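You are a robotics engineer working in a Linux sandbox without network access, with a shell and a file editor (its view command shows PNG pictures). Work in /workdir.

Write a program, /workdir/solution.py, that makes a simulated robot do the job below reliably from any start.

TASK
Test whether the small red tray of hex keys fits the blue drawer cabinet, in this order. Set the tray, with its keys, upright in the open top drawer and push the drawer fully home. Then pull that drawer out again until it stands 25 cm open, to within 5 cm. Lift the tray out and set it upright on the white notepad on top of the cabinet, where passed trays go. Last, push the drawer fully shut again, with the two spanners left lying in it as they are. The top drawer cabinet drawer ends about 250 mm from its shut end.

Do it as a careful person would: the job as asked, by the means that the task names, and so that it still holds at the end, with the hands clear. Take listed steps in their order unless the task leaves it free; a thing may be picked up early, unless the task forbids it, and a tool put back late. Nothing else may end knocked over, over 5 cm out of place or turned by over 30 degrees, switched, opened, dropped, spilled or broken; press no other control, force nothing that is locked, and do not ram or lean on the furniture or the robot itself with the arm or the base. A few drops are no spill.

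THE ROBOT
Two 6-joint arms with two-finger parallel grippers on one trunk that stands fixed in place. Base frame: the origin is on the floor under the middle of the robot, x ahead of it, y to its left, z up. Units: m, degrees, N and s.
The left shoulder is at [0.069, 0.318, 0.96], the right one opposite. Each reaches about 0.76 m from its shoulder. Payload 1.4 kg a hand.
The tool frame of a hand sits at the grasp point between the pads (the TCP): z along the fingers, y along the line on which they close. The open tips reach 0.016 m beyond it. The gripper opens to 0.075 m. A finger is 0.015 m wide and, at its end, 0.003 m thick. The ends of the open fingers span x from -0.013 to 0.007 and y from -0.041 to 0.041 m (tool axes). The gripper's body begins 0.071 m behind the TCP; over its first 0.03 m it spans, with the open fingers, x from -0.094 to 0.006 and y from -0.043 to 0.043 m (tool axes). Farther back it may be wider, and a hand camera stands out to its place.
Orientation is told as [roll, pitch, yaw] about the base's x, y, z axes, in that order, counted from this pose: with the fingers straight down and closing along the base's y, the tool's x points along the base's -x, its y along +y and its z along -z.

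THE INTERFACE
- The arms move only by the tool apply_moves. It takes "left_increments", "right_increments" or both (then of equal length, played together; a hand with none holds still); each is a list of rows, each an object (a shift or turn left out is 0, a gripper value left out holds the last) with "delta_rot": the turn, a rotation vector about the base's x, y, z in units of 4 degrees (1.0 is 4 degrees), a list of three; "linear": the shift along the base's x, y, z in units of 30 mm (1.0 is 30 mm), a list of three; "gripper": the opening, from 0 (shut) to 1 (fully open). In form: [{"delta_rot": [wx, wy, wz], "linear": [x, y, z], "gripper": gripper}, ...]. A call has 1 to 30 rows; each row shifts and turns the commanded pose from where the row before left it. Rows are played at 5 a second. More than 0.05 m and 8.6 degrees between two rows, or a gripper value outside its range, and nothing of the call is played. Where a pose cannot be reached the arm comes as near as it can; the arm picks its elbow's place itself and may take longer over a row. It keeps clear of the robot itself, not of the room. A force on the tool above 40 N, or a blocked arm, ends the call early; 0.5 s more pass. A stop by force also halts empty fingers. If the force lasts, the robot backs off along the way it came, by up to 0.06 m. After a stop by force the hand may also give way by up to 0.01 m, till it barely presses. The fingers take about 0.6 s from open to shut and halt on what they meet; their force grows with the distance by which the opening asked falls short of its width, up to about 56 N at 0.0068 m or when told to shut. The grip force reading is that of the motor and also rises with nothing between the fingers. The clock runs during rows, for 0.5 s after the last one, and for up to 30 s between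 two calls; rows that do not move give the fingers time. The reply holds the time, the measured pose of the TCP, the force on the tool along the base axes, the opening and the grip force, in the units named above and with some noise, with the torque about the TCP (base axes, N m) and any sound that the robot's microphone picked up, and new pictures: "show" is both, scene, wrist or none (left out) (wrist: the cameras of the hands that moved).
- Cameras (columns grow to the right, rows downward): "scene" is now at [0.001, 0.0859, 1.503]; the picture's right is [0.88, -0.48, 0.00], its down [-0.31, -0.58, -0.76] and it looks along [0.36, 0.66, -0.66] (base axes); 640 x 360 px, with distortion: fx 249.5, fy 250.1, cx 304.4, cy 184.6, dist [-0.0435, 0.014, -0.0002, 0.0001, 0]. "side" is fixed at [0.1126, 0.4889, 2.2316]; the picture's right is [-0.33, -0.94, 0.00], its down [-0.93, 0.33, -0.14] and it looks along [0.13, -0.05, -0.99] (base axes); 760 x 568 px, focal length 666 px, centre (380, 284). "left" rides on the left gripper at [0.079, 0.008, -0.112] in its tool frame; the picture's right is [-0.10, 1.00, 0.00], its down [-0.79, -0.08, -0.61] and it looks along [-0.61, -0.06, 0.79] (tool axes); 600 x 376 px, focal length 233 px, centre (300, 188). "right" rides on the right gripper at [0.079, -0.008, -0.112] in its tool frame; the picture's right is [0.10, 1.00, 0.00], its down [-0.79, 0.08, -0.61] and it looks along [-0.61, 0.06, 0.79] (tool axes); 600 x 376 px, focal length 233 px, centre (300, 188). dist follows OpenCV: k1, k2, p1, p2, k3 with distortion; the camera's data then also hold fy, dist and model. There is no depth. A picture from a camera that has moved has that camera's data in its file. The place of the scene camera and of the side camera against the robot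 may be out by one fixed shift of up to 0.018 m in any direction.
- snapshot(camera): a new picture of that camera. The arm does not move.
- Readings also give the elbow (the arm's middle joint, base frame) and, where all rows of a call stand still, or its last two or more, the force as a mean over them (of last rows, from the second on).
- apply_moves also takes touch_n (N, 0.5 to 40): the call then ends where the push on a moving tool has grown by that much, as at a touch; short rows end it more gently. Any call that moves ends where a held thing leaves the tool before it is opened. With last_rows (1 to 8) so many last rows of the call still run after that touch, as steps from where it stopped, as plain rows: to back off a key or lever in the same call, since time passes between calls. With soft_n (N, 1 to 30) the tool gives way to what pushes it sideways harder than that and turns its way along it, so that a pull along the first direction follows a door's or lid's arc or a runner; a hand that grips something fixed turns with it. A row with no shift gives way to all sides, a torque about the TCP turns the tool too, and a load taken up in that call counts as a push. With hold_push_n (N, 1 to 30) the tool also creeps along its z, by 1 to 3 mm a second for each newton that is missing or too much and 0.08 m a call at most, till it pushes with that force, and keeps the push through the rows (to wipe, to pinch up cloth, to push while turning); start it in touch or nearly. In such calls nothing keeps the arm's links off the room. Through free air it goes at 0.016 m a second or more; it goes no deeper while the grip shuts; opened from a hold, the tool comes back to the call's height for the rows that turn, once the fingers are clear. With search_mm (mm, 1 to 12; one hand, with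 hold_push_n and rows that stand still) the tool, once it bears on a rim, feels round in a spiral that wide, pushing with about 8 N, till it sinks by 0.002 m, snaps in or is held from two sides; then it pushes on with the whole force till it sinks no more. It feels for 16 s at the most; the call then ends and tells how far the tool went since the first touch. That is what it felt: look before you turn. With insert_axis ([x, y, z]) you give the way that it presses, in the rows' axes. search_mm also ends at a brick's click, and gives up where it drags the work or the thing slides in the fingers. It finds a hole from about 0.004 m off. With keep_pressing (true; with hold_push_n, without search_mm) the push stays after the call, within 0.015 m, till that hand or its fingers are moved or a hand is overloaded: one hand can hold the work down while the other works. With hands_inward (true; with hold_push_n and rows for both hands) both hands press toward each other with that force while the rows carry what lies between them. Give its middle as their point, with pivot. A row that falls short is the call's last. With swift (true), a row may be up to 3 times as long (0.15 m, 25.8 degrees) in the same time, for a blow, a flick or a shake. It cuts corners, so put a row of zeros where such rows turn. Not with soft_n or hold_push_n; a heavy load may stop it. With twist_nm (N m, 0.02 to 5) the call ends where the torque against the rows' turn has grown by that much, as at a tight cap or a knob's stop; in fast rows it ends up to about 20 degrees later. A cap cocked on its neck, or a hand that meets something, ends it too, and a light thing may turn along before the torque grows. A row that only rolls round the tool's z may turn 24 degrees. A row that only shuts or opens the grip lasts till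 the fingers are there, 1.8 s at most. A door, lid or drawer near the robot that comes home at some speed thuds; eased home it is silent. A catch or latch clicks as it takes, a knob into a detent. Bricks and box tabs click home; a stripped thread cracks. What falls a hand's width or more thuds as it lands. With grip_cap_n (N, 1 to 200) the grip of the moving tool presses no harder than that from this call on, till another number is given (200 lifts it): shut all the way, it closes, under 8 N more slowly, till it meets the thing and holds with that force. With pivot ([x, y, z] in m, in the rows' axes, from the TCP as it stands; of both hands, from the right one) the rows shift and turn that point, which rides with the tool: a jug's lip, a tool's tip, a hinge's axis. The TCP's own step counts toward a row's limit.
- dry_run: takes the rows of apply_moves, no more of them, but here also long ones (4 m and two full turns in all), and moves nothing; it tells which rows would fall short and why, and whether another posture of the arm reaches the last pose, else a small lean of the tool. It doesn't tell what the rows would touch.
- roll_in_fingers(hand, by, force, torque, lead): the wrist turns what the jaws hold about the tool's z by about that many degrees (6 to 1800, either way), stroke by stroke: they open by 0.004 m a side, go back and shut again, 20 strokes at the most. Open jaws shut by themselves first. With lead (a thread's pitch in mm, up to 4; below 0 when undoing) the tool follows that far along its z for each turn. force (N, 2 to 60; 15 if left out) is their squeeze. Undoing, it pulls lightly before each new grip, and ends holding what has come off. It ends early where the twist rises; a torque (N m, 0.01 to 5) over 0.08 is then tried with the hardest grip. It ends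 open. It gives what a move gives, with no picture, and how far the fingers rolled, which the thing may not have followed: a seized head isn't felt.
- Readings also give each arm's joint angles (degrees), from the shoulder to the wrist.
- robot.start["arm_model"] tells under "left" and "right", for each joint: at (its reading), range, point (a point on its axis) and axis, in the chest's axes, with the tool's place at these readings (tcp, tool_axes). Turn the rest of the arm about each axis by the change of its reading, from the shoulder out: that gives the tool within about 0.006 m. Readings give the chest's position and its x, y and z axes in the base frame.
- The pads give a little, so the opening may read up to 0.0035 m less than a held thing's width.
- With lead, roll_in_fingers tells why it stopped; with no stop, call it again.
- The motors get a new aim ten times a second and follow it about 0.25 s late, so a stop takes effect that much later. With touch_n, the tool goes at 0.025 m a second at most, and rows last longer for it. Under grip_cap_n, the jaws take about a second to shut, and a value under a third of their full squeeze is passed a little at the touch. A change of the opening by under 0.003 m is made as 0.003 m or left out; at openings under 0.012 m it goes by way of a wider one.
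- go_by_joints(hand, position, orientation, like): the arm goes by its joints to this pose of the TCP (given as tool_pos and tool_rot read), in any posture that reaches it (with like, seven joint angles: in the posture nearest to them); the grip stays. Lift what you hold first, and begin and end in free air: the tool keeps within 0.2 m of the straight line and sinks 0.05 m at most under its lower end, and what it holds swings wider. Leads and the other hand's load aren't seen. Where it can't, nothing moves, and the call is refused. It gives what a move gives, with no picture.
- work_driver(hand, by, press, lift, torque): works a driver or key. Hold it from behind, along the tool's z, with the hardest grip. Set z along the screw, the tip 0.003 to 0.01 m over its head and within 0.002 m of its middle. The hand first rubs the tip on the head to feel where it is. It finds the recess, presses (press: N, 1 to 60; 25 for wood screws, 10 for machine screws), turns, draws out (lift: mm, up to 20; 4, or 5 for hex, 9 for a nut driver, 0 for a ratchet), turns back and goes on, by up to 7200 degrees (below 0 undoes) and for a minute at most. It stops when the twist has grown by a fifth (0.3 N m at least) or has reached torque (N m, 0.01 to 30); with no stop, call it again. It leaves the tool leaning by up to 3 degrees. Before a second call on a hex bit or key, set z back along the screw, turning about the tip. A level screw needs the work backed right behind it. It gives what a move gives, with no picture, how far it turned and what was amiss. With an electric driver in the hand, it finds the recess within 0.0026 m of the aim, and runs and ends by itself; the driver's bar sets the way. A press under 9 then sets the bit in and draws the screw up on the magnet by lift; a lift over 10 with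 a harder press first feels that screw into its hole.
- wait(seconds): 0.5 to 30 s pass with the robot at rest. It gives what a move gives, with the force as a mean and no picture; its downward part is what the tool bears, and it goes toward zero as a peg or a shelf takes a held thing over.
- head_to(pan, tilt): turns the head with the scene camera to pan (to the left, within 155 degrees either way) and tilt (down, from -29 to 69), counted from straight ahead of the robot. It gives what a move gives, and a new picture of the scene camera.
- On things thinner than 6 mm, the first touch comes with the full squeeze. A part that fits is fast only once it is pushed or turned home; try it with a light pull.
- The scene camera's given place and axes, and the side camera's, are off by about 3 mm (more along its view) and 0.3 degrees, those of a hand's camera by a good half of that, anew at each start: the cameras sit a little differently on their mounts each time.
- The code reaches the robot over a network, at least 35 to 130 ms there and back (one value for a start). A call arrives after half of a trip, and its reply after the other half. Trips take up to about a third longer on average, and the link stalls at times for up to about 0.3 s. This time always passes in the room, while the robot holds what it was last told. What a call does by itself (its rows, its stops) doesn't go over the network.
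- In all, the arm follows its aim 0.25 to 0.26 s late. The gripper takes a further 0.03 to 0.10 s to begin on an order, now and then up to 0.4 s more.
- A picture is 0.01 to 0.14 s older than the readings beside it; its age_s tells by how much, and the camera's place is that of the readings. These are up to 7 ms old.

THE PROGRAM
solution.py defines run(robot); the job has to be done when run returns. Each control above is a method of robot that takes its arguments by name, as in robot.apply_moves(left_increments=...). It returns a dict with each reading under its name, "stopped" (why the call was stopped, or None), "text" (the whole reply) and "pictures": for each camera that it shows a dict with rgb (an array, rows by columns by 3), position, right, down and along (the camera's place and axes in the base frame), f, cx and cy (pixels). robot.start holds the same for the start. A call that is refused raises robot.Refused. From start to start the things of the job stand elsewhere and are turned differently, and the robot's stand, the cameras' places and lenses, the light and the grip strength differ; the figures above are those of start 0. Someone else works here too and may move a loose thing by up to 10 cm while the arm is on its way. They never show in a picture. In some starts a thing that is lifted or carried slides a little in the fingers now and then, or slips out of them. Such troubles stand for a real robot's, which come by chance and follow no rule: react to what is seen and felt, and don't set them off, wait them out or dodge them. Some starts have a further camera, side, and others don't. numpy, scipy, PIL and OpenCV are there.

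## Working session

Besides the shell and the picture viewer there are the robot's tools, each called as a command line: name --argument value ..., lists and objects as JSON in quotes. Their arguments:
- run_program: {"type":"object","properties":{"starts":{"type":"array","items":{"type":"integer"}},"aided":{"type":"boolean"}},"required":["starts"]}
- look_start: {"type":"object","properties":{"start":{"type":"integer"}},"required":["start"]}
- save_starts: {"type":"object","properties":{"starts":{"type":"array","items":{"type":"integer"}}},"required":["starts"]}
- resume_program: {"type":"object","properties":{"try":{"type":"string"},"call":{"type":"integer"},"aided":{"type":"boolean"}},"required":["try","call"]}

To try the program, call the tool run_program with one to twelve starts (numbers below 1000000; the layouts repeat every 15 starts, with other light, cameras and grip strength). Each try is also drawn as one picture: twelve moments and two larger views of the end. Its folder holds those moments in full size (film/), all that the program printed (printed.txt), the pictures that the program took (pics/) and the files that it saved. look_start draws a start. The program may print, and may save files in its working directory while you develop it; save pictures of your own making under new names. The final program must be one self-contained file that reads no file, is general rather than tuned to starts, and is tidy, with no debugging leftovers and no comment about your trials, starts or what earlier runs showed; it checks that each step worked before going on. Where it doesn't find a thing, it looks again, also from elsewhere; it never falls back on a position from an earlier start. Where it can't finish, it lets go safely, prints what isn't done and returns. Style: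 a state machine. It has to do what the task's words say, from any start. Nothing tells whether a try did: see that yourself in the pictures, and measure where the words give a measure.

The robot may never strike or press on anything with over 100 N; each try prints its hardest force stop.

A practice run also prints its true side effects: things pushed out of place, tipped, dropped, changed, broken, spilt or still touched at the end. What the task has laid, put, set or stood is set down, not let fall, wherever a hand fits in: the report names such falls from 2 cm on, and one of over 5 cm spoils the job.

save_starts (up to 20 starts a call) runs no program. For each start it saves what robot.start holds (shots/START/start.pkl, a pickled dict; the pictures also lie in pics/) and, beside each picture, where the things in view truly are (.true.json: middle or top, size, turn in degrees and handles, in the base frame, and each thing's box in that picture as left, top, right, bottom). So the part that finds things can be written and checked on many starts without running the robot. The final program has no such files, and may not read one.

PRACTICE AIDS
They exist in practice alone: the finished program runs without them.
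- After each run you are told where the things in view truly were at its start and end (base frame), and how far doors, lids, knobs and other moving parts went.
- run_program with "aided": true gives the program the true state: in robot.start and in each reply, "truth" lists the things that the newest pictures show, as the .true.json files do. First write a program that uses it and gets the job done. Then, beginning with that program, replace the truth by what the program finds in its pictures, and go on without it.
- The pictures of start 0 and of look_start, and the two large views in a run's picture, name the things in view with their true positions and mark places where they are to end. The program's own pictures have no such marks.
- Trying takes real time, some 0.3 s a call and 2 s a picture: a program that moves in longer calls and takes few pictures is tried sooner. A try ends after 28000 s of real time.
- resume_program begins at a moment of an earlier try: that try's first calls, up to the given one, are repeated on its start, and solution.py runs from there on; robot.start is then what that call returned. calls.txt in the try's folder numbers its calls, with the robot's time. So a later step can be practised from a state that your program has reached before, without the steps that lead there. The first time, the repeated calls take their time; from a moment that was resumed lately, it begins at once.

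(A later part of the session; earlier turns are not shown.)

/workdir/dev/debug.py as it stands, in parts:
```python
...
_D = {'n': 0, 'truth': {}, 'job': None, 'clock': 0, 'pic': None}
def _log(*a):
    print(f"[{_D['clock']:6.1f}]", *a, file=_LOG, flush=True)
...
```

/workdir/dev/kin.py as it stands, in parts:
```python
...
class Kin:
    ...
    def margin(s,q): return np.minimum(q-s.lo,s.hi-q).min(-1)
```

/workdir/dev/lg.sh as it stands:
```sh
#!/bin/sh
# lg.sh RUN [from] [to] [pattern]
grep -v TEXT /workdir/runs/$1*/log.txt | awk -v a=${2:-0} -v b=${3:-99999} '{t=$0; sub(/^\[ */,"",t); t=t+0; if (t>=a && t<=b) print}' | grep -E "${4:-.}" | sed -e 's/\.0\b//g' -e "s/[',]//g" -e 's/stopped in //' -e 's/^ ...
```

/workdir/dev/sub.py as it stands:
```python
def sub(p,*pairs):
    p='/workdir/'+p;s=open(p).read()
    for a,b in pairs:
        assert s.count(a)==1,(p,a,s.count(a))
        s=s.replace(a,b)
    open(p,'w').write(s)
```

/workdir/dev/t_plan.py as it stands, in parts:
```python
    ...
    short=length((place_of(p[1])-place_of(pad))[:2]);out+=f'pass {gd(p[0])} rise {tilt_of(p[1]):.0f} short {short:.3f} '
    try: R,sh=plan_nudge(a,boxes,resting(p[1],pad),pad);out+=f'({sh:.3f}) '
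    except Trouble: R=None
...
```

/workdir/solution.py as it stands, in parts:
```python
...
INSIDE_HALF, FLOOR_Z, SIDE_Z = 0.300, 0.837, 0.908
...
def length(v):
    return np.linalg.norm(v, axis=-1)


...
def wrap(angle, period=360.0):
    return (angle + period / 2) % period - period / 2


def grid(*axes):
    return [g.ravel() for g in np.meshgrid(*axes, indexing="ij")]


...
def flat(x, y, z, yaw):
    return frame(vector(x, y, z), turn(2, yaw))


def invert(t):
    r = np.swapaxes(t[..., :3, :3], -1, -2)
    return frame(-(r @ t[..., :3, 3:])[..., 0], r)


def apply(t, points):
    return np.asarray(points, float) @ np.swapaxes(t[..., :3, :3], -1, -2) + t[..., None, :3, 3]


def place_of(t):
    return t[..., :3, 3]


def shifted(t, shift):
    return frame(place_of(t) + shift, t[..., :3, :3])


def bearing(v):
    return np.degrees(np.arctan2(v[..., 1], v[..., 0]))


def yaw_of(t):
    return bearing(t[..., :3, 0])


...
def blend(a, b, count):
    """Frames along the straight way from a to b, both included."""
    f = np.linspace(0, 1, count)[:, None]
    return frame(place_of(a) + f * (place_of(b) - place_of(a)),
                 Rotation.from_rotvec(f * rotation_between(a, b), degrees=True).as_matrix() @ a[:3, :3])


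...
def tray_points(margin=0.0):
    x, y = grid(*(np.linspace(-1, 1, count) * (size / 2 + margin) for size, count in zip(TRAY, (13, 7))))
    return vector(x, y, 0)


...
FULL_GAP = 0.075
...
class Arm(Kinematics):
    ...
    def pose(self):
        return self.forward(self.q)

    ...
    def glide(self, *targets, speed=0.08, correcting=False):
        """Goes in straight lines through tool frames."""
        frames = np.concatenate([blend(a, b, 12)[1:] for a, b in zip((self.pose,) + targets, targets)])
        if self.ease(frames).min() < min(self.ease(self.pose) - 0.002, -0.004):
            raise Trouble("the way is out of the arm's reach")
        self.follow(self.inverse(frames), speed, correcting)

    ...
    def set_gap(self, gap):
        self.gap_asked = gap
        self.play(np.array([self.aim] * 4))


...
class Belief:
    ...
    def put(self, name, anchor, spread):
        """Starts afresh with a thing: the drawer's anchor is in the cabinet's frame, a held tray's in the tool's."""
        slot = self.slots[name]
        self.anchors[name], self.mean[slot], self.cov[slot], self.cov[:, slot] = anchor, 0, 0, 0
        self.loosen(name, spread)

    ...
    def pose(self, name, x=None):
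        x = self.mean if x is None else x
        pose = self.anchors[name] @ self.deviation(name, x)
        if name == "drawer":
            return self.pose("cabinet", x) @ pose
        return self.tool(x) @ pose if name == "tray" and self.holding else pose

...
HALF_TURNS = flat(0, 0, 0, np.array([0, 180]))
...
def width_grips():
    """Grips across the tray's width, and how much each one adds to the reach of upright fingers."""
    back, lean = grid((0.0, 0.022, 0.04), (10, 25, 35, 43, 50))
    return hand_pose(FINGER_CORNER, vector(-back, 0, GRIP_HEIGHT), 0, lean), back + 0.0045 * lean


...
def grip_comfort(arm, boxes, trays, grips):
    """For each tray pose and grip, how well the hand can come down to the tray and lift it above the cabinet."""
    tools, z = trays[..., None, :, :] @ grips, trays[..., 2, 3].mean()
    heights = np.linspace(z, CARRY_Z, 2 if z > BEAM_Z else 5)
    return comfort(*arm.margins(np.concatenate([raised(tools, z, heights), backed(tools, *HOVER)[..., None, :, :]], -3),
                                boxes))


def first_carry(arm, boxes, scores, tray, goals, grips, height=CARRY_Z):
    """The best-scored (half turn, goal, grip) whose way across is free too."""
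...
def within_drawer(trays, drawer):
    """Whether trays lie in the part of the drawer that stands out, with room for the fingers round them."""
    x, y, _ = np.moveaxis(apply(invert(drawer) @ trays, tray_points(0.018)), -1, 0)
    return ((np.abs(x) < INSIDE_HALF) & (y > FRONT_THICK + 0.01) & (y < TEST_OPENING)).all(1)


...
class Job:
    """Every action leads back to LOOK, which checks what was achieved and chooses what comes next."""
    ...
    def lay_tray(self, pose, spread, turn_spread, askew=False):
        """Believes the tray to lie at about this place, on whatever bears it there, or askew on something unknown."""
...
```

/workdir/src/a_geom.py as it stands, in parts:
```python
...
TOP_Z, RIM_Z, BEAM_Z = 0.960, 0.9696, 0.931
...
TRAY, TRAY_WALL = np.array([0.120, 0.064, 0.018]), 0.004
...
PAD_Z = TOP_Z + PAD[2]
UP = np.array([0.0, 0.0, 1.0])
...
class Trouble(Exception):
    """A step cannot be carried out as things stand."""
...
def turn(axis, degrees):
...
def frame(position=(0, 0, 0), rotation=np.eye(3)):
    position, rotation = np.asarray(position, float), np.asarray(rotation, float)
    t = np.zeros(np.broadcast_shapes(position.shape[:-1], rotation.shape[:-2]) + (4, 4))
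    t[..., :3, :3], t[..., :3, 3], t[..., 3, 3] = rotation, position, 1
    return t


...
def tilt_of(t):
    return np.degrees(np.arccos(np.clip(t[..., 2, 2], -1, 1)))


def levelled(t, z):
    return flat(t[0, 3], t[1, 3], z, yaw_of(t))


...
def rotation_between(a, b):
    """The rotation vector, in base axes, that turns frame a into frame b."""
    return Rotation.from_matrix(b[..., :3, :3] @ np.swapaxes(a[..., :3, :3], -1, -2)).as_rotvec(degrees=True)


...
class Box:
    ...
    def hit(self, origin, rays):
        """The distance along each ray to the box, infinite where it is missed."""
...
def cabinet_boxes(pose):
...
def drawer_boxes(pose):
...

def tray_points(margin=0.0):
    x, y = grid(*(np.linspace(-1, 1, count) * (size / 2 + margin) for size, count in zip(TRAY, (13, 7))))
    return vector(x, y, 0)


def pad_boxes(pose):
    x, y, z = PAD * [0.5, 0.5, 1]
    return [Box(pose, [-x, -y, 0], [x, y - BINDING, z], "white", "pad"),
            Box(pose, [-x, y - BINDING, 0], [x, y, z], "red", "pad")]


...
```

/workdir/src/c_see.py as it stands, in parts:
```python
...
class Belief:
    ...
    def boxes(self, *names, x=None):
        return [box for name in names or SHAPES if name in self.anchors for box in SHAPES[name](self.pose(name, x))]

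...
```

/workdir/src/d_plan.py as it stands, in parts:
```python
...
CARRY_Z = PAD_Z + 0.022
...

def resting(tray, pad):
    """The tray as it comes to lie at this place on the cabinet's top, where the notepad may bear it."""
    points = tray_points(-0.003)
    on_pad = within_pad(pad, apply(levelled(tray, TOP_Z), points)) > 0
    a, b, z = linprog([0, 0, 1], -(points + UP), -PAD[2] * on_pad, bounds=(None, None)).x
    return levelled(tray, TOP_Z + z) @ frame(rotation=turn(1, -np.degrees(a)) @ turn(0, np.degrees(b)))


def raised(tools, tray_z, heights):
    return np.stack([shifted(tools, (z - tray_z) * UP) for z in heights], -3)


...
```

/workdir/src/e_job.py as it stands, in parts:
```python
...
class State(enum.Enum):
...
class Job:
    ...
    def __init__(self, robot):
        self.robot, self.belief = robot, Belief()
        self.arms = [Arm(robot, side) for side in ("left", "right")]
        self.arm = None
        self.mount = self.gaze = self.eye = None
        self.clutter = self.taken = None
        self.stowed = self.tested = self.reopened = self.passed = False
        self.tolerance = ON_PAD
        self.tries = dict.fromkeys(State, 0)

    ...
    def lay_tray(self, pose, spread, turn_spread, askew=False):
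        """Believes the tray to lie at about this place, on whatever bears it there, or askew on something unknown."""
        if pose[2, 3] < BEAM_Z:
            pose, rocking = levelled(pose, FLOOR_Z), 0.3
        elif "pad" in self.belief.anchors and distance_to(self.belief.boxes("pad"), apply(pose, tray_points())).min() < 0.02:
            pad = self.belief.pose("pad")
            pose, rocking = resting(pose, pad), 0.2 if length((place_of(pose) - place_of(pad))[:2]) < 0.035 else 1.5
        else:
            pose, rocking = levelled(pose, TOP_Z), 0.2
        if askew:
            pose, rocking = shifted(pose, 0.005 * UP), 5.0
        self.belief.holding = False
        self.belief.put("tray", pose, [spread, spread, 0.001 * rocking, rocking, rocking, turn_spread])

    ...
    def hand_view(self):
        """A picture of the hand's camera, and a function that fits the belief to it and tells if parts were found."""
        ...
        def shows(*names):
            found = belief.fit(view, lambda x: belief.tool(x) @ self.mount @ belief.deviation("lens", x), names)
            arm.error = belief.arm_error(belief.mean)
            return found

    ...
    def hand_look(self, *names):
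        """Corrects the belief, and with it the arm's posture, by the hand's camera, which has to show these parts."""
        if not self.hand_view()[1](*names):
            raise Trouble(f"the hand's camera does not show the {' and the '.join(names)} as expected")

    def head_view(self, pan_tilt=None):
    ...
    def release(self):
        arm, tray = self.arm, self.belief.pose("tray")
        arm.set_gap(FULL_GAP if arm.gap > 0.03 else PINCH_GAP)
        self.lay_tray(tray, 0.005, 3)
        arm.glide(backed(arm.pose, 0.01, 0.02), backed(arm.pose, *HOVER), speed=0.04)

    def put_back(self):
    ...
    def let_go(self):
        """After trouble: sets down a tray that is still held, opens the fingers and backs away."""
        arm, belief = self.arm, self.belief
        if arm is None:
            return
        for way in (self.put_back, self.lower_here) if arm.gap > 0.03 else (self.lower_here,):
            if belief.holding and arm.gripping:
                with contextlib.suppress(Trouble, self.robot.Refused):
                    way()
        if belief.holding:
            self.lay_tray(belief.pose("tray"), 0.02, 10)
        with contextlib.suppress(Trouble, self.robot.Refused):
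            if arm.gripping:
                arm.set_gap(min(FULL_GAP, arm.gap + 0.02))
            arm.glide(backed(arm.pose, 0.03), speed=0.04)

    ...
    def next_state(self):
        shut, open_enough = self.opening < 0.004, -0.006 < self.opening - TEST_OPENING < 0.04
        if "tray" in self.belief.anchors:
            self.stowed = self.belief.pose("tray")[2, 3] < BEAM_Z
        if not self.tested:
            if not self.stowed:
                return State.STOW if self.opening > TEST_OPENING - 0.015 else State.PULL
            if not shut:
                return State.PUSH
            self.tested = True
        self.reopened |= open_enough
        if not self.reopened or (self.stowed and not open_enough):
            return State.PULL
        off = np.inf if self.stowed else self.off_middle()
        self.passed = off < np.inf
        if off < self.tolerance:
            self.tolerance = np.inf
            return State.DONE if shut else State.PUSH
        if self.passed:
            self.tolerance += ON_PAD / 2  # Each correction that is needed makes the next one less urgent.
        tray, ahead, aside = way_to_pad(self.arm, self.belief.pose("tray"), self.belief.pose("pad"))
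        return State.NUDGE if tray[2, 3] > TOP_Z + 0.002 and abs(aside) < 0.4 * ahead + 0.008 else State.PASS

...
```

```bash
cd /workdir && cat > dev/faults.py <<'E'

# ---- fault injection (practice only) ----
_F = {'n': 0}
def _once(k):
    if k in _F: return False
    _F[k] = 1; return True
if 'far' in FAULT:
    _pap = places_at_pad
    def places_at_pad(arm, boxes, pad, grips):
        m = arm.margins
        arm.margins = lambda *a: (lambda e, r: (e - 0.022, r))(*m(*a))
        try: return _pap(arm, boxes, pad, grips)
        finally: del arm.margins
if 'nohead' in FAULT:
    _sv = Job.surveys
    def _surveys(s):
        for i, v in enumerate(_sv(s)):
            if i >= 2 or s.clutter is None: yield v
    Job.surveys = _surveys
if 'moved' in FAULT:
    _tk = Job.take
    def _take(s, grip, *a):
        _F['n'] += 1
        if _F['n'] == 1: s.lay_tray(shifted(s.belief.pose('tray'), s.belief.pose('cabinet')[:3, :3] @ [-0.05, -0.03, 0]), 0.002, 1)
        if s.tested and _once('pad'): s.belief.put('pad', shifted(s.belief.pose('pad'), s.belief.pose('cabinet')[:3, :3] @ [0.07, -0.02, 0]), [.002, .002, 0, 0, 0, 1])
        return _tk(s, grip, *a)
    Job.take = _take
if 'skew' in FAULT:
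    _ps = plan_stowing
    def plan_stowing(arm, boxes, tray, drawer, clutter):
        grips = width_grips()[0]
        x, y, yaw = grid(np.arange(0.0, 0.25, 0.015), np.arange(0.06, 0.2, 0.015), np.arange(0, 360, 10))
        spots = drawer @ flat(x, y, FLOOR_Z, yaw)
        off = np.abs(wrap(yaw_of(spots) - bearing(place_of(spots) - arm.base)))
        spots = spots[(off > 40) & (off < 100) & within_drawer(spots, drawer)]
        here = grip_comfort(arm, boxes, tray @ HALF_TURNS, grips)
        if not np.isfinite(here).any(): return None
        busy = clutter(apply(spots, tray_points(0.015))).mean(1); spots = spots[busy < busy.min() + .02]
        there = grip_comfort(arm, boxes, spots, grips)
        sc = here[:, None] + there - 3 * (there + width_grips()[1]).max(1, initial=0)[:, None]
        return first_carry(arm, boxes, sc, tray, spots, grips)
for _f in FAULT:
    if _f.startswith('drop'):
        _ho = Job.hold_over
        def _hold(s, place, grip, f=_f):
            if f == 'drop_in' and not s.tested and length((place_of(place) - place_of(s.belief.pose('tray')))[:2]) > .1 and _once(f): frac = 1
            elif f == 'drop_edge' and length((place_of(place) - place_of(s.belief.pose('tray')))[:2]) > .1 and _once(f):
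                c = invert(s.belief.pose('cabinet')); a, b = (c @ s.belief.pose('tray'))[1, 3], (c @ place)[1, 3]; frac = (a - .03) / (a - b)
            elif f == 'drop_out' and s.tested and _once(f): frac = .45
            elif f == 'drop_pad' and s.tested and length((place_of(place) - place_of(s.belief.pose('tray')))[:2]) > .1 and _once(f): frac = .8
            else: return _ho(s, place, grip)
            s.arm.glide(blend(s.arm.pose, place @ grip, 101)[int(100 * frac)]); _log('FAULT', f)
            s.arm.set_gap(FULL_GAP); s.arm.set_gap(0.0)
            return _ho(s, place, grip)
        Job.hold_over = _hold
E
cat > build.sh <<'E'
#!/bin/sh
cd /workdir
if [ "$1" = final ]; then cat src/*.py > solution.py; else cat src/*.py dev/debug.py | sed 's/^        shown = all(shares/        _D["shares"] = shares\n&/' > solution.py
if [ -n "$1" ]; then echo "FAULT = '$*'.split()" >> solution.py; cat dev/faults.py >> solution.py; fi; fi
python -m py_compile solution.py && wc -l solution.py
E
./build.sh far moved drop_edge
```

```text
1631 solution.py
```

run_program --starts '[3,5,9,14]' --aided true

```text
start 3: the program ran to its end; ended at 189 s after 63 calls; force stops 0; side effects: none; picture: runs/015_start3/film.png
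truly, at the start (base frame, m): hex key tray middle [0.563, -0.346, 0.969], turned -135.0 degrees; top drawer cabinet drawer inside top [0.643, -0.148, 0.837], turned -135.0 degrees; top drawer cabinet drawer middle [0.577, -0.082, 0.863], slid to 0.25 (shut 0.0, open 0.375); notepad middle [0.82, -0.293, 0.964], turned 174.0 degrees; blank flange middle [0.304, -0.615, 0.871], turned -135.0 degrees; grease tin middle [0.177, -0.672, 0.877], turned -135.0 degrees; paint brush middle [0.403, -0.544, 0.868], turned -45.0 degrees; bronze bush middle [0.057, -0.735, 0.87], turned -135.0 degrees; bronze bush middle [0.099, -0.778, 0.87], turned -135.0 degrees; 6 mm hex key middle [0.558, -0.346, 0.967], turned -135.0 degrees; 5 mm hex key middle [0.569, -0.347, 0.966], turned -135.0 degrees; adjustable spanner middle [0.603, -0.009, 0.845], turned -147.0 degrees; 4 mm hex key middle [0.579, -0.349, 0.966], turned -135.0 degrees; measuring jug middle [0.361, -0.884, 0.932], turned 65.0 degrees; oil can middle [0.523, -0.792, 0.953], turned -125.0 degrees
truly, at the end (base frame, m): hex key tray middle [0.563, -0.318, 0.975], turned -138.0 degrees; top drawer cabinet drawer inside top [0.643, -0.148, 0.837], turned -135.0 degrees; top drawer cabinet drawer middle [0.577, -0.082, 0.863], slid to 0.25 (shut 0.0, open 0.375); notepad middle [0.82, -0.293, 0.964], turned 174.0 degrees; blank flange middle [0.304, -0.615, 0.871], turned -135.0 degrees; grease tin middle [0.177, -0.672, 0.877], turned -135.0 degrees; paint brush middle [0.403, -0.544, 0.868], turned -45.0 degrees; bronze bush middle [0.057, -0.735, 0.87], turned -135.0 degrees; 6 mm hex key middle [0.562, -0.322, 0.972], turned -139.0 degrees; 5 mm hex key middle [0.569, -0.32, 0.971], turned -138.0 degrees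; bronze bush middle [0.099, -0.778, 0.87], turned -135.0 degrees; 4 mm hex key middle [0.579, -0.322, 0.969], turned -137.0 degrees; bronze bush middle [0.141, -0.82, 0.87], turned -135.0 degrees
truly, parts that move: top drawer cabinet drawer slides from 0 (shut) to 375 (open) mm: 250 at the start, 250 to 250 on the way, 250 at the end; second drawer cabinet drawer slides from 0 (shut) to 375 (open) mm: 0 at the start, 0 to 0 on the way, 0 at the end; third drawer cabinet drawer slides from 0 (shut) to 375 (open) mm: 0 at the start, 0 to 0 on the way, 0 at the end
While trying to set the tray in the drawer: the hand's camera does not show the tray as expected.
While trying to set the tray in the drawer: the fingers do not hold the tray.
While trying to set the tray in the drawer: the hand's camera does not show the tray as expected.
While trying to set the tray in the drawer: the hand's camera does not show the tray as expected.
While trying to set the tray in the drawer: the hand's camera does not show the tray as expected.
While trying to set the tray in the drawer: the hand's camera does not show the tray as expected.
While trying to set the tray in the drawer: the hand's camera does not show the tray as expected.
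Could not set the tray in the drawer. Not done: setting the tray in the drawer; pushing it home; pulling the drawer out; setting the tray on the notepad; shutting the drawer.
{'FOLD': 1, 'LOOK': 0, 'STOW': 8, 'PUSH': 0, 'PULL': 0, 'PASS': 0, 'NUDGE': 0, 'DONE': 0} cpu 46

start 5: the program ran to its end; ended at 195 s after 66 calls; force stops 0; side effects: none; picture: runs/015_start5/film.png
truly, at the start (base frame, m): hex key tray middle [0.568, -0.271, 0.969], turned -135.0 degrees; top drawer cabinet drawer inside top [0.643, -0.077, 0.837], turned -135.0 degrees; top drawer cabinet drawer middle [0.577, -0.011, 0.863], slid to 0.25 (shut 0.0, open 0.375); notepad middle [0.769, -0.152, 0.964], turned -167.0 degrees; paint brush middle [0.403, -0.474, 0.868], turned -45.0 degrees; blank flange middle [0.304, -0.544, 0.871], turned -135.0 degrees; 6 mm hex key middle [0.563, -0.27, 0.967], turned -135.0 degrees; 5 mm hex key middle [0.574, -0.272, 0.966], turned -135.0 degrees; 4 mm hex key middle [0.584, -0.273, 0.966], turned -135.0 degrees; adjustable spanner middle [0.603, 0.062, 0.845], turned -147.0 degrees; spanner middle [0.678, -0.105, 0.841], turned -103.0 degrees; bronze bush middle [0.057, -0.665, 0.87], turned -135.0 degrees
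truly, at the end (base frame, m): hex key tray middle [0.571, -0.237, 0.974], turned -135.0 degrees; top drawer cabinet drawer inside top [0.643, -0.077, 0.837], turned -135.0 degrees; top drawer cabinet drawer middle [0.577, -0.011, 0.863], slid to 0.25 (shut 0.0, open 0.375); notepad middle [0.769, -0.152, 0.964], turned -167.0 degrees; grease tin middle [0.177, -0.601, 0.877], turned -135.0 degrees; blank flange middle [0.304, -0.544, 0.871], turned -135.0 degrees; paint brush middle [0.403, -0.474, 0.868], turned -45.0 degrees; bronze bush middle [0.057, -0.665, 0.87], turned -135.0 degrees; bronze bush middle [0.099, -0.707, 0.87], turned -135.0 degrees; bronze bush middle [0.141, -0.75, 0.87], turned -135.0 degrees; 6 mm hex key middle [0.575, -0.244, 0.971], turned -134.0 degrees
truly, parts that move: top drawer cabinet drawer slides from 0 (shut) to 375 (open) mm: 250 at the start, 250 to 250 on the way, 250 at the end; second drawer cabinet drawer slides from 0 (shut) to 375 (open) mm: 0 at the start, 0 to 0 on the way, 0 at the end; third drawer cabinet drawer slides from 0 (shut) to 375 (open) mm: 0 at the start, 0 to 0 on the way, 0 at the end
While trying to set the tray in the drawer: the hand's camera does not show the tray as expected.
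While trying to set the tray in the drawer: the fingers do not hold the tray.
While trying to set the tray in the drawer: the hand's camera does not show the tray as expected.
While trying to set the tray in the drawer: the hand's camera does not show the tray as expected.
While trying to set the tray in the drawer: the hand's camera does not show the tray as expected.
While trying to set the tray in the drawer: the hand's camera does not show the tray as expected.
While trying to set the tray in the drawer: the hand's camera does not show the tray as expected.
Could not set the tray in the drawer. Not done: setting the tray in the drawer; pushing it home; pulling the drawer out; setting the tray on the notepad; shutting the drawer.
{'FOLD': 1, 'LOOK': 0, 'STOW': 8, 'PUSH': 0, 'PULL': 0, 'PASS': 0, 'NUDGE': 0, 'DONE': 0} cpu 43

start 9: the program ran to its end; ended at 341 s after 101 calls; force stops 0; side effects: none; picture: runs/015_start9/film.png
truly, at the start (base frame, m): hex key tray middle [0.345, -0.801, 0.969], turned 180.0 degrees; top drawer cabinet drawer inside top [0.6, -0.609, 0.837], turned -180.0 degrees; top drawer cabinet drawer middle [0.6, -0.516, 0.863], slid to 0.25 (shut 0.0, open 0.375); notepad middle [0.624, -0.814, 0.964], turned 151.0 degrees; adjustable spanner middle [0.67, -0.482, 0.845], turned 168.0 degrees
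truly, at the end (base frame, m): hex key tray middle [0.448, -0.669, 0.976], turned 157.0 degrees; top drawer cabinet drawer inside top [0.6, -0.609, 0.837], turned -180.0 degrees; top drawer cabinet drawer middle [0.6, -0.516, 0.863], slid to 0.25 (shut 0.0, open 0.375); notepad middle [0.624, -0.814, 0.964], turned 151.0 degrees
truly, parts that move: top drawer cabinet drawer slides from 0 (shut) to 375 (open) mm: 250 at the start, 250 to 250 on the way, 250 at the end; second drawer cabinet drawer slides from 0 (shut) to 375 (open) mm: 0 at the start, 0 to 0 on the way, 0 at the end; third drawer cabinet drawer slides from 0 (shut) to 375 (open) mm: 0 at the start, 0 to 0 on the way, 0 at the end
While trying to set the tray in the drawer: the hand's camera does not show the tray as expected.
While trying to set the tray in the drawer: the fingers do not hold the tray.
While trying to set the tray in the drawer: the hand's camera does not show the tray as expected.
While trying to set the tray in the drawer: the hand's camera does not show the tray as expected.
While trying to set the tray in the drawer: the hand's camera does not show the tray as expected.
While trying to set the tray in the drawer: the hand's camera does not show the tray as expected.
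Could not set the tray in the drawer. Not done: setting the tray in the drawer; pushing it home; pulling the drawer out; setting the tray on the notepad; shutting the drawer.
{'FOLD': 1, 'LOOK': 0, 'STOW': 8, 'PUSH': 0, 'PULL': 0, 'PASS': 0, 'NUDGE': 0, 'DONE': 0} cpu 45

start 14: the program ran to its end; ended at 400 s after 148 calls; force stops 0; side effects: none; picture: runs/015_start14/film.png
truly, at the start (base frame, m): hex key tray middle [0.598, -0.393, 0.969], turned -135.0 degrees; top drawer cabinet drawer inside top [0.643, -0.077, 0.837], turned -135.0 degrees; top drawer cabinet drawer middle [0.577, -0.011, 0.863], slid to 0.25 (shut 0.0, open 0.375); notepad middle [0.786, -0.423, 0.964], turned -48.0 degrees; paint brush middle [0.403, -0.474, 0.868], turned -45.0 degrees; blank flange middle [0.304, -0.544, 0.871], turned -135.0 degrees; 6 mm hex key middle [0.594, -0.392, 0.967], turned -135.0 degrees; 5 mm hex key middle [0.604, -0.394, 0.966], turned -135.0 degrees; adjustable spanner middle [0.603, 0.062, 0.845], turned -147.0 degrees; 4 mm hex key middle [0.614, -0.395, 0.966], turned -135.0 degrees; grease tin middle [0.177, -0.601, 0.877], turned -135.0 degrees; spanner middle [0.678, -0.105, 0.841], turned -103.0 degrees; bronze bush middle [0.057, -0.665, 0.87], turned -135.0 degrees
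truly, at the end (base frame, m): hex key tray middle [0.785, -0.412, 0.977], turned 173.0 degrees; top drawer cabinet drawer inside top [0.82, -0.254, 0.837], turned -135.0 degrees; top drawer cabinet drawer middle [0.753, -0.188, 0.863], slid to -0.0 (shut 0.0, open 0.375); notepad middle [0.786, -0.423, 0.964], turned -49.0 degrees; grease tin middle [0.177, -0.601, 0.877], turned -135.0 degrees; blank flange middle [0.304, -0.544, 0.871], turned -135.0 degrees; bronze bush middle [0.057, -0.665, 0.87], turned -135.0 degrees; paint brush middle [0.403, -0.474, 0.868], turned -45.0 degrees; bronze bush middle [0.099, -0.707, 0.87], turned -135.0 degrees; bronze bush middle [0.141, -0.75, 0.87], turned -135.0 degrees
truly, parts that move: top drawer cabinet drawer slides from 0 (shut) to 375 (open) mm: 250 at the start, -0 to 253.5 on the way, -0 at the end; second drawer cabinet drawer slides from 0 (shut) to 375 (open) mm: 0 at the start, 0 to 0 on the way, 0 at the end; third drawer cabinet drawer slides from 0 (shut) to 375 (open) mm: 0 at the start, 0 to 0 on the way, 0 at the end; fourth drawer cabinet drawer slides from 0 (shut) to 375 (open) mm: 0 at the start, 0 to 0 on the way, 0 at the end
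While trying to set the tray in the drawer: the hand's camera does not show the tray as expected.
While trying to set the tray in the drawer: the fingers do not hold the tray.
Done: the tray fits the drawer and stands on the notepad, and the drawer is shut.
{'FOLD': 1, 'LOOK': 0, 'STOW': 3, 'PUSH': 2, 'PULL': 1, 'PASS': 1, 'NUDGE': 1, 'DONE': 0} cpu 60
```

```bash
cd /workdir && for s in 3 5 9; do W=200 dev/lg.sh 015_start$s 0 420 'fit|FAULT|TROUB' | sed 's/| pad.*//' | awk '/FAULT/{f=1} f{n++; if(n<14) print}'; echo; done; cat dev/ovs.py
```

```text
[66.9] FAULT drop_edge
[74.4] !! TROUBLE hold_over the fingers do not hold the tray
[74.4] !! TROUBLE stow the fingers do not hold the tray
[83.6] fit018 S [tray] {cab: 0.99 dra: 1 pad: 1 tra: 1} tray [176.7 37 960] y176 t0 err[-0 2 -6] -1 T9 
[95.5] fit019 W [tray] {cab: 0.96 dra: 1 pad: 0.99 tra: 0.52} tray [176.7 37 960] y176 t0 err[-0 2 -6] -1 T9 
[95.5] !! TROUBLE take the hands camera does not show the tray as expected
[95.5] !! TROUBLE stow the hands camera does not show the tray as expected
[105.1] fit023 S [tray] {cab: 0.99 dra: 1 pad: 1 tra: 1} tray [176.7 36.9 960] y176 t0 err[-0 2 -6] -1 T9 
[116.4] fit024 W [tray] {cab: 0.94 dra: 1 pad: 0.99 tra: 0.5} tray [176.7 36.9 960] y176 t0 err[-0 2 -6] -1 T9 
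[116.4] !! TROUBLE take the hands camera does not show the tray as expected
[116.4] !! TROUBLE stow the hands camera does not show the tray as expected
[126] fit028 S [tray] {cab: 0.99 dra: 1 pad: 1 tra: 1} tray [176.8 37 960] y176 t0 err[-0 2 -6] -1 T9 
[137.1] fit029 W [tray] {cab: 0.95 dra: 1 pad: 0.99 tra: 0.51} tray [176.8 37 960] y176 t0 err[-0 2 -6] -1 T9 

[68.7] FAULT drop_edge
[76.5] !! TROUBLE hold_over the fingers do not hold the tray
[76.5] !! TROUBLE stow the fingers do not hold the tray
[85.9] fit018 S [tray] {cab: 0.99 dra: 0.96 pad: 1 tra: 1} tray [162.1 34.9 960] y-1 t0 err[-2 2 -5] -1 T10 
[98.9] fit019 W [tray] {cab: 0.97 dra: 1 pad: 0.98 tra: 0.51} tray [162.1 34.9 960] y-1 t0 err[-2 2 -5] -1 T10 
[98.9] !! TROUBLE take the hands camera does not show the tray as expected
[98.9] !! TROUBLE stow the hands camera does not show the tray as expected
[108.8] fit023 S [tray] {cab: 0.99 dra: 0.96 pad: 1 tra: 1} tray [162 35 960] y-1 t0 err[-2 2 -5] -1 T10 
[119.9] fit024 W [tray] {cab: 0.97 dra: 1 pad: 1 tra: 0.51} tray [162 35 960] y-1 t0 err[-2 2 -5] -1 T10 
[119.9] !! TROUBLE take the hands camera does not show the tray as expected
[119.9] !! TROUBLE stow the hands camera does not show the tray as expected
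[129.7] fit028 S [tray] {cab: 0.99 dra: 0.96 pad: 1 tra: 1} tray [162 34.9 960] y-1 t0 err[-2 2 -5] -1 T10 
[142.2] fit029 W [tray] {cab: 0.97 dra: 1 pad: 1 tra: 0.5} tray [162 34.9 960] y-1 t0 err[-2 2 -5] -1 T10 

[167.8] FAULT drop_edge
[174.9] !! TROUBLE hold_over the fingers do not hold the tray
[174.9] !! TROUBLE stow the fingers do not hold the tray
[189.8] fit027 S [tray] {cab: 0.99 dra: 1 pad: 1 tra: 1} tray [145.9 37.6 960] y160 t0 err[-6 7 -7] 3 T8 
[209.7] fit028 W [tray] {cab: 0.95 dra: 1 pad: 1 tra: 0.56} tray [145.9 37.6 960] y160 t0 err[-6 7 -7] 3 T8 
[209.7] !! TROUBLE take the hands camera does not show the tray as expected
[209.7] !! TROUBLE stow the hands camera does not show the tray as expected
[226.9] fit032 S [tray] {cab: 0.99 dra: 0.99 pad: 1 tra: 1} tray [145.9 37.7 960] y160 t0 err[-6 7 -7] 3 T8 
[246.8] fit033 W [tray] {cab: 0.95 dra: 0.99 pad: 1 tra: 0.56} tray [145.9 37.7 960] y160 t0 err[-6 7 -7] 3 T8 
[246.8] !! TROUBLE take the hands camera does not show the tray as expected
[246.8] !! TROUBLE stow the hands camera does not show the tray as expected
[264.1] fit037 S [tray] {cab: 0.99 dra: 1 pad: 1 tra: 1} tray [145.7 37.6 960] y160 t0 err[-6 7 -7] 3 T8 
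[284.4] fit038 W [tray] {cab: 0.94 dra: 1 pad: 1 tra: 0.58} tray [145.7 37.6 960] y160 t0 err[-6 7 -7] 3 T8 

import sys,glob,cv2,numpy as np
run=glob.glob(f'/workdir/runs/{sys.argv[1]}*')[0];s=float(sys.argv[2]);cols=int(sys.argv[3])
fs=[f'{run}/ov{int(n):03d}.png' for n in sys.argv[4:]] or sorted(glob.glob(run+'/ov*.png'))
ims=[cv2.resize(cv2.imread(f),None,fx=s,fy=s,interpolation=cv2.INTER_CUBIC if s>1 else cv2.INTER_AREA) for f in fs]
h=max(i.shape[0] for i in ims);w=max(i.shape[1] for i in ims);M=np.zeros(((len(ims)+cols-1)//cols*h,cols*w,3),np.uint8)
for k,i in enumerate(ims): M[k//cols*h:k//cols*h+i.shape[0],k%cols*w:k%cols*w+i.shape[1]]=i
cv2.imwrite('/workdir/dev/z.png',M)
```

```bash
cd /workdir && cat > /tmp/e.py <<'E'
exec(open('dev/sub.py').read())
s=open('src/d_plan.py').read()
a=s.index('def resting(tray, pad):');b=s.index('def raised(')
s=s[:a]+'''def resting(tray, boxes):
    """The tray as it comes to lie on the boxes under it: as low as they let its middle sink."""
    points, above = tray_points(-0.003, cell=0.005), levelled(tray, tray[2, 3] + 0.02)
    depths = np.min([box.hit(apply(above, points), -UP) for box in boxes], axis=0).clip(max=1)
    a, b, z = linprog([0, 0, 1], -(points + UP), depths.clip(max=depths.min() + 0.03), bounds=(None, None)).x
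    return above @ frame(z * UP, turn(1, -np.degrees(np.arctan(a))) @ turn(0, np.degrees(np.arctan(b))))


'''+s[b:]
open('src/d_plan.py','w').write(s)
sub('src/a_geom.py',
('''def tray_points(margin=0.0):
    x, y = grid(*(np.linspace(-1, 1, count) * (size / 2 + margin) for size, count in zip(TRAY, (13, 7))))
''','''def tray_points(margin=0.0, cell=0.01):
    """A grid of points on the tray's underside, widened by a margin."""
    x, y = grid(*(np.linspace(-1, 1, round(size / cell) + 1) * (size / 2 + margin) for size in TRAY[:2]))
'''))
s=open('src/e_job.py').read()
a=s.index('        if pose[2, 3] < BEAM_Z:');b=s.index('        if askew:')
s=s[:a]+'''        boxes = self.belief.boxes("cabinet", "drawer", "pad")
        nearby = [resting(shifted(pose, turn(2, way) @ [spread, 0, 0]), boxes) for way in range(0, 360, 90)]
        pose = resting(pose, boxes)
        unsure = length(rotation_between(pose, np.array(nearby))).max()
        rocking = 0.25 if unsure < 0.1 else 1.5 + 0.3 * unsure
'''+s[b:]
open('src/e_job.py','w').write(s)
sub('src/e_job.py',
('''        if not self.hand_view()[1](*names):
            raise Trouble(f"the hand's camera does not show the {' and the '.join(names)} as expected")
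''','''        _, shows = self.hand_view()
        if shows(*names):
            return
        if "tray" in names:
            self.lay_tray(self.belief.pose("tray"), 0.005, 3, askew=True)
        if not shows(*names):
            raise Trouble(f"the hand's camera does not show the {' and the '.join(names or ['cabinet'])} as expected")
'''),
('''        self.stowed = self.tested = self.reopened = self.passed = False
''','''        self.stowed = self.tested = self.reopened = self.passed = self.slipped = False
'''),
('''        self.lay_tray(tray, 0.005, 3)
''','''        self.lay_tray(tray, 0.005, 3)
        self.slipped = False
'''),
('''            self.lay_tray(belief.pose("tray"), 0.02, 10)
''','''            self.lay_tray(belief.pose("tray"), 0.02, 10)
            self.slipped = True
'''),
('''            if not self.stowed:
                return State.STOW''','''            if self.slipped or not self.stowed:
                return State.STOW'''))
E
python /tmp/e.py; sed -i 's/resting(p\[1\],pad)/resting(p[1],cabinet_boxes(C)+pad_boxes(pad))/' dev/t_plan.py; python - <<'E'
exec(open('/workdir/dev/lib.py').read())
C=flat(0,0,0,0);pad=flat(0,.2,TOP_Z,0);B=cabinet_boxes(C)+pad_boxes(pad)+drawer_boxes(frame([0,-.25,0]))
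t0=time.time()
for p in [flat(.17,.035,TOP_Z,0),flat(.17,.035,CARRY_Z,20),flat(.17,.1,TOP_Z,0),flat(.08,.2,TOP_Z,0),flat(.03,.2,PAD_Z,0),flat(0,-.1,CARRY_Z,0),flat(0,-.1,FLOOR_Z,30),flat(0,.03,FLOOR_Z,0),flat(0,-.6,TOP_Z,0),flat(0,-.01,CARRY_Z,0)]:
    r=resting(p,B);print((place_of(r)*1000).round(1),tilt_of(r).round(1))
print(time.time()-t0, tray_points().shape)
E
./build.sh far moved drop_edge
```

```text
[170.   35.  964.8] 9.4
[170.  35. 966.] 7.4
[170. 100. 960.] 0.0
[ 80.  200.  965.3] 5.3
[ 30. 200. 968.] 0.0
[   0. -100.  837.] 0.0
[   0. -100.  837.] 0.0
[  0.  30. 837.] 0.0
[   0. -600.  -20.] 0.0
[  0.  -10.  961.3] 36.8
0.046495676040649414 (91, 3)
1637 solution.py
```

run_program --starts '[3,5,9]' --aided true

```text
start 3: the program ran to its end; ended at 386 s after 148 calls; force stops 0; side effects: none; picture: runs/016_start3/film.png
truly, at the start (base frame, m): hex key tray middle [0.563, -0.346, 0.969], turned -135.0 degrees; top drawer cabinet drawer inside top [0.643, -0.148, 0.837], turned -135.0 degrees; top drawer cabinet drawer middle [0.577, -0.082, 0.863], slid to 0.25 (shut 0.0, open 0.375); notepad middle [0.82, -0.293, 0.964], turned 174.0 degrees; blank flange middle [0.304, -0.615, 0.871], turned -135.0 degrees; grease tin middle [0.177, -0.672, 0.877], turned -135.0 degrees; paint brush middle [0.403, -0.544, 0.868], turned -45.0 degrees; bronze bush middle [0.057, -0.735, 0.87], turned -135.0 degrees; bronze bush middle [0.099, -0.778, 0.87], turned -135.0 degrees; 6 mm hex key middle [0.558, -0.346, 0.967], turned -135.0 degrees; 5 mm hex key middle [0.569, -0.347, 0.966], turned -135.0 degrees; adjustable spanner middle [0.603, -0.009, 0.845], turned -147.0 degrees; 4 mm hex key middle [0.579, -0.349, 0.966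], turned -135.0 degrees; measuring jug middle [0.361, -0.884, 0.932], turned 65.0 degrees; oil can middle [0.523, -0.792, 0.953], turned -125.0 degrees
truly, at the end (base frame, m): hex key tray middle [0.824, -0.298, 0.977], turned 172.0 degrees; top drawer cabinet drawer middle [0.753, -0.258, 0.863], slid to -0.0 (shut 0.0, open 0.375); notepad middle [0.822, -0.293, 0.964], turned 174.0 degrees; blank flange middle [0.304, -0.615, 0.871], turned -135.0 degrees; paint brush middle [0.403, -0.544, 0.868], turned -45.0 degrees; grease tin middle [0.177, -0.672, 0.877], turned -135.0 degrees; bronze bush middle [0.057, -0.735, 0.87], turned -135.0 degrees; bronze bush middle [0.099, -0.778, 0.87], turned -135.0 degrees
truly, parts that move: top drawer cabinet drawer slides from 0 (shut) to 375 (open) mm: 250 at the start, -0 to 251.4 on the way, -0 at the end; second drawer cabinet drawer slides from 0 (shut) to 375 (open) mm: 0 at the start, 0 to 0 on the way, 0 at the end; third drawer cabinet drawer slides from 0 (shut) to 375 (open) mm: 0 at the start, 0 to 0 on the way, 0 at the end; fourth drawer cabinet drawer slides from 0 (shut) to 375 (open) mm: 0 at the start, 0 to 0 on the way, 0 at the end
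While trying to set the tray in the drawer: the hand's camera does not show the tray as expected.
While trying to set the tray in the drawer: the fingers do not hold the tray.
Done: the tray fits the drawer and stands on the notepad, and the drawer is shut.
{'FOLD': 1, 'LOOK': 0, 'STOW': 3, 'PUSH': 2, 'PULL': 1, 'PASS': 1, 'NUDGE': 1, 'DONE': 0} cpu 62

start 5: the program ran to its end; ended at 409 s after 157 calls; force stops 0; side effects: none; picture: runs/016_start5/film.png
truly, at the start (base frame, m): hex key tray middle [0.568, -0.271, 0.969], turned -135.0 degrees; top drawer cabinet drawer inside top [0.643, -0.077, 0.837], turned -135.0 degrees; top drawer cabinet drawer middle [0.577, -0.011, 0.863], slid to 0.25 (shut 0.0, open 0.375); notepad middle [0.769, -0.152, 0.964], turned -167.0 degrees; paint brush middle [0.403, -0.474, 0.868], turned -45.0 degrees; blank flange middle [0.304, -0.544, 0.871], turned -135.0 degrees; 6 mm hex key middle [0.563, -0.27, 0.967], turned -135.0 degrees; 5 mm hex key middle [0.574, -0.272, 0.966], turned -135.0 degrees; 4 mm hex key middle [0.584, -0.273, 0.966], turned -135.0 degrees; adjustable spanner middle [0.603, 0.062, 0.845], turned -147.0 degrees; spanner middle [0.678, -0.105, 0.841], turned -103.0 degrees; bronze bush middle [0.057, -0.665, 0.87], turned -135.0 degrees
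truly, at the end (base frame, m): hex key tray middle [0.769, -0.148, 0.977], turned -168.0 degrees; top drawer cabinet drawer inside top [0.82, -0.254, 0.837], turned -135.0 degrees; top drawer cabinet drawer middle [0.753, -0.188, 0.863], slid to -0.0 (shut 0.0, open 0.375); notepad middle [0.77, -0.152, 0.964], turned -167.0 degrees; grease tin middle [0.177, -0.601, 0.877], turned -135.0 degrees; blank flange middle [0.304, -0.544, 0.871], turned -135.0 degrees; paint brush middle [0.403, -0.474, 0.868], turned -45.0 degrees; bronze bush middle [0.057, -0.665, 0.87], turned -135.0 degrees; bronze bush middle [0.099, -0.707, 0.87], turned -135.0 degrees; bronze bush middle [0.141, -0.75, 0.87], turned -135.0 degrees
truly, parts that move: top drawer cabinet drawer slides from 0 (shut) to 375 (open) mm: 250 at the start, -0 to 253.2 on the way, -0 at the end; second drawer cabinet drawer slides from 0 (shut) to 375 (open) mm: 0 at the start, 0 to 0 on the way, 0 at the end; third drawer cabinet drawer slides from 0 (shut) to 375 (open) mm: 0 at the start, 0 to 0 on the way, 0 at the end; fourth drawer cabinet drawer slides from 0 (shut) to 375 (open) mm: 0 at the start, 0 to 0 on the way, 0 at the end
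While trying to set the tray in the drawer: the hand's camera does not show the tray as expected.
While trying to set the tray in the drawer: the fingers do not hold the tray.
Done: the tray fits the drawer and stands on the notepad, and the drawer is shut.
{'FOLD': 1, 'LOOK': 0, 'STOW': 3, 'PUSH': 2, 'PULL': 1, 'PASS': 1, 'NUDGE': 1, 'DONE': 0} cpu 62

start 9: the program ran to its end; ended at 570 s after 213 calls; force stops 0; side effects: none; picture: runs/016_start9/film.png
truly, at the start (base frame, m): hex key tray middle [0.345, -0.801, 0.969], turned 180.0 degrees; top drawer cabinet drawer inside top [0.6, -0.609, 0.837], turned -180.0 degrees; top drawer cabinet drawer middle [0.6, -0.516, 0.863], slid to 0.25 (shut 0.0, open 0.375); notepad middle [0.624, -0.814, 0.964], turned 151.0 degrees; adjustable spanner middle [0.67, -0.482, 0.845], turned 168.0 degrees
truly, at the end (base frame, m): hex key tray middle [0.609, -0.822, 0.977], turned 132.0 degrees; top drawer cabinet drawer middle [0.6, -0.766, 0.863], slid to -0.0 (shut 0.0, open 0.375); notepad middle [0.625, -0.815, 0.964], turned 151.0 degrees; oil can middle [0.06, -0.98, 0.953], turned -170.0 degrees; measuring jug middle [-0.12, -0.93, 0.932], turned 20.0 degrees; blank flange middle [0.03, -0.7, 0.871], turned -180.0 degrees; paint brush middle [0.15, -0.72, 0.868], turned -90.0 degrees; grease tin middle [-0.1, -0.65, 0.877], turned -180.0 degrees; bronze bush middle [-0.23, -0.73, 0.87], turned -180.0 degrees
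truly, parts that move: top drawer cabinet drawer slides from 0 (shut) to 375 (open) mm: 250 at the start, -0 to 252.7 on the way, -0 at the end; second drawer cabinet drawer slides from 0 (shut) to 375 (open) mm: 0 at the start, 0 to 0 on the way, 0 at the end; third drawer cabinet drawer slides from 0 (shut) to 375 (open) mm: 0 at the start, 0 to 0 on the way, 0 at the end; fourth drawer cabinet drawer slides from 0 (shut) to 375 (open) mm: 0 at the start, 0 to 0 on the way, 0 at the end
While trying to set the tray in the drawer: the hand's camera does not show the tray as expected.
While trying to set the tray in the drawer: the fingers do not hold the tray.
While trying to set the tray on the notepad: the tray is out of reach.
Done: the tray fits the drawer and stands on the notepad, and the drawer is shut.
{'FOLD': 1, 'LOOK': 0, 'STOW': 4, 'PUSH': 2, 'PULL': 1, 'PASS': 3, 'NUDGE': 1, 'DONE': 0} cpu 97
```

```bash
cd /workdir && t=$(grep -m1 ">> pass_tray" runs/016_start9/log.txt | sed 's/^\[ *\([0-9]*\).*/\1/'); W=215 dev/lg.sh 016_start9 $t 540 '>>|TROUB|S \[tray|W \[(pad|tray pad)' | sed 's/| open.*//; s/{[^}]*}//'; echo; t=$(grep -m1 ">> pass_tray" runs/016_start3/log.txt | sed 's/^\[ *\([0-9]*\).*/\1/'); W=200 dev/lg.sh 016_start3 $((t+28)) $((t+75)) | sed 's/| open.*//'
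```

```text
[352] >> pass_tray tray [68.1 -85.7 837] y150 t0 err[-1 0 -0] 0 T0 | pad [-25.9 177.4 960] y-30 t0 err[-2 1 0] -1 T0 
[352] >> take 
[381] >> hold_over 
[386.5] >> hold_over 
[392.2] >> hold_over 
[396.5] >> hold_over 
[398.9] >> set_down 
[407.3] >> look 
[414.2] >> pass_tray tray [58.6 104.4 960] y137 t0 err[1 1 -4] -1 T4 | pad [-26 177.4 960] y-30 t0 err[-2 1 -0] -1 T0 
[414.2] >> take 
[439.5] >> hold_over 
[442.7] >> hold_over 
[446.7] >> set_down 
[455.9] >> look 
[463] >> nudge tray [41.4 103 967.3] y134 t3.1 err[3 -4 2] 1 T4 | pad [-25.8 177.3 960] y-30 t0 err[-2 1 0] -1 T0 
[502] >> look 
[510] >> pass_tray tray [-7.7 182.1 968] y132 t0 err[1 -2 0] 0 T0 | pad [-27.6 179.4 960] y-29 t0 err[-3 2 0] -0 T0 
[510] >> turn_tray 
[510] !! TROUBLE turn_tray the tray is out of reach
[510] !! TROUBLE pass_tray the tray is out of reach
[510] >> let_go tray [-7.7 182.1 968] y132 t0 err[1 -2 0] 0 T0 | pad [-27.6 179.4 960] y-29 t0 err[-3 2 0] -0 T0 
[520.2] >> look 
[522.7] >> push tray [-7.6 182.3 968] y132 t0 err[1 -2 0] 0 T0 | pad [-27.6 179.4 960] y-29 t0 err[-3 2 0] -0 T0 

[268.1] #103 r n22 tip [55.2 89 996.2] lag [-1.8 6.3 4.9] F [2.5 -3.3 -2] gap 0.0631 q [6 42 55 28 12 8] 
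[268.1] fit045 W [tray] {cab: 1 pad: 0 tra: 1} tray [31.9 121.5 995.9] y126 t5 err[3 1 1] -0 T5 | pad [45.7 180.6 960] y-51 t0 err[68 -18 -0] 0 T0 
[268.1] fit046 W [pad] {cab: 1 pad: 0 tra: 1} tray [31.8 121.6 995.9] y126 t5 err[3 1 1] -0 T5 | pad [45.7 180.6 960] y-51 t0 err[68 -18 -0] 0 T0 
[268.1] fit047 W [pad] {cab: 1 pad: 0.97 tra: 1} tray [31.5 121.9 995.3] y126 t5 err[2 2 0] -0 T5 | pad [-20.8 202.3 960] y-52 t0 err[2 3 -0] -1 T0 
[268.1] >> hold_over 
[272.4] #106 r n5 tip [55.1 90.9 995.3] lag [-2.1 4.2 6] F [5.7 -4.2 -4.3] gap 0.0631 q [5 50 37 43 10 9] 
[272.4] fit048 W [tray] {cab: 1 pad: 0.85 tra: 1} tray [31.2 123.4 990.8] y125 t0.5 err[2 2 1] -1 T1 | pad [-21.1 202.8 960] y-52 t0 err[2 4 -0] -1 T0 
[272.4] >> hold_over 
[275.1] #108 r n5 tip [55.7 94.7 988.4] lag [-2 2.5 18.7] F [-6.7 5.5 1.8] gap 0.0631 q [5 44 53 30 12 8] 
[275.1] fit049 W [tray] {cab: 0.99 pad: 0.77 tra: 1} tray [32.6 128.7 985] y125 t4.2 err[2 1 -0] 0 T4 | pad [-21.1 202.8 960] y-52 t0 err[1 4 -0] -1 T0 
[275.1] >> set_down 
[278.3] #110 r n9 tip [56.2 95 968.5] lag [-2.8 0.9 19.7] F [-5.1 6 0.5] gap 0.0631 q [5 43 60 23 11 8] 
[279.9] #111 r n4 tip [53.7 97.1 971.7] lag [-0.6 -1 16.5] F [-5.6 4.3 -0.6] gap 0.0749 q [5 43 60 22 11 8] 
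[283.1] #112 r n13 tip [69.7 74.1 1012.9] lag [2.1 -2.9 6] F [-4.4 4.8 1.8] gap 0.0749 q [6 36 62 28 12 8] 
[283.1] >> look 
[289.3] #113 r n28 tip [505 -162.2 1059.9] lag [0 -2.8 -3] F [-1.1 1 2.4] gap 0.0749 q [-40 -45 115 70 -0 -1] 
[290.4] fit053 S [tray] {cab: 0.99 dra: 1 pad: 1 tra: 1} tray [32.6 125.7 965.3] y126 t3.6 err[2 -0 0] -0 T5 | pad [-24.3 200.8 960] y-50 t0 err[-2 2 -0] 1 T0 
[290.4] >> nudge tray [32.6 125.7 965.3] y126 t3.6 err[2 -0 0] -0 T5 | pad [-24.3 200.8 960] y-50 t0 err[-2 2 -0] 1 T0 
[295.8] #115 r n4 tip [505.1 -163.5 1058.6] lag [-0.3 -1.4 -1.7] F [-0.8 0.5 1.6] gap 0 q [-40 -46 115 70 -0 -1] 
[301.6] #116 r n26 tip [78.8 48.9 999.7] lag [-2.8 1.6 -0.5] F [4.4 -2.7 -1.8] gap 0 q [2 23 90 15 8 96] 
[301.6] fit054 W [tray pad] {cab: 1 pad: 1 tra: 1} tray [32.2 125.7 965.4] y125 t3.9 err[1 -0 0] -1 T5 | pad [-23.5 201 960] y-51 t0 err[-1 2 -0] 0 T0 
[304.5] #118 r n8 tip [68.9 60.6 967.1] lag [-1.7 3.2 -1] F [3.8 -3 0.1] gap 0 q [2 28 90 10 7 96] 
[309.1] #119 r n20 tip [43.2 94.1 971.2] lag [0.3 2.5 -4.5] F [4.3 -4.9 -1] gap 0 q [1 38 75 16 6 95] 
```

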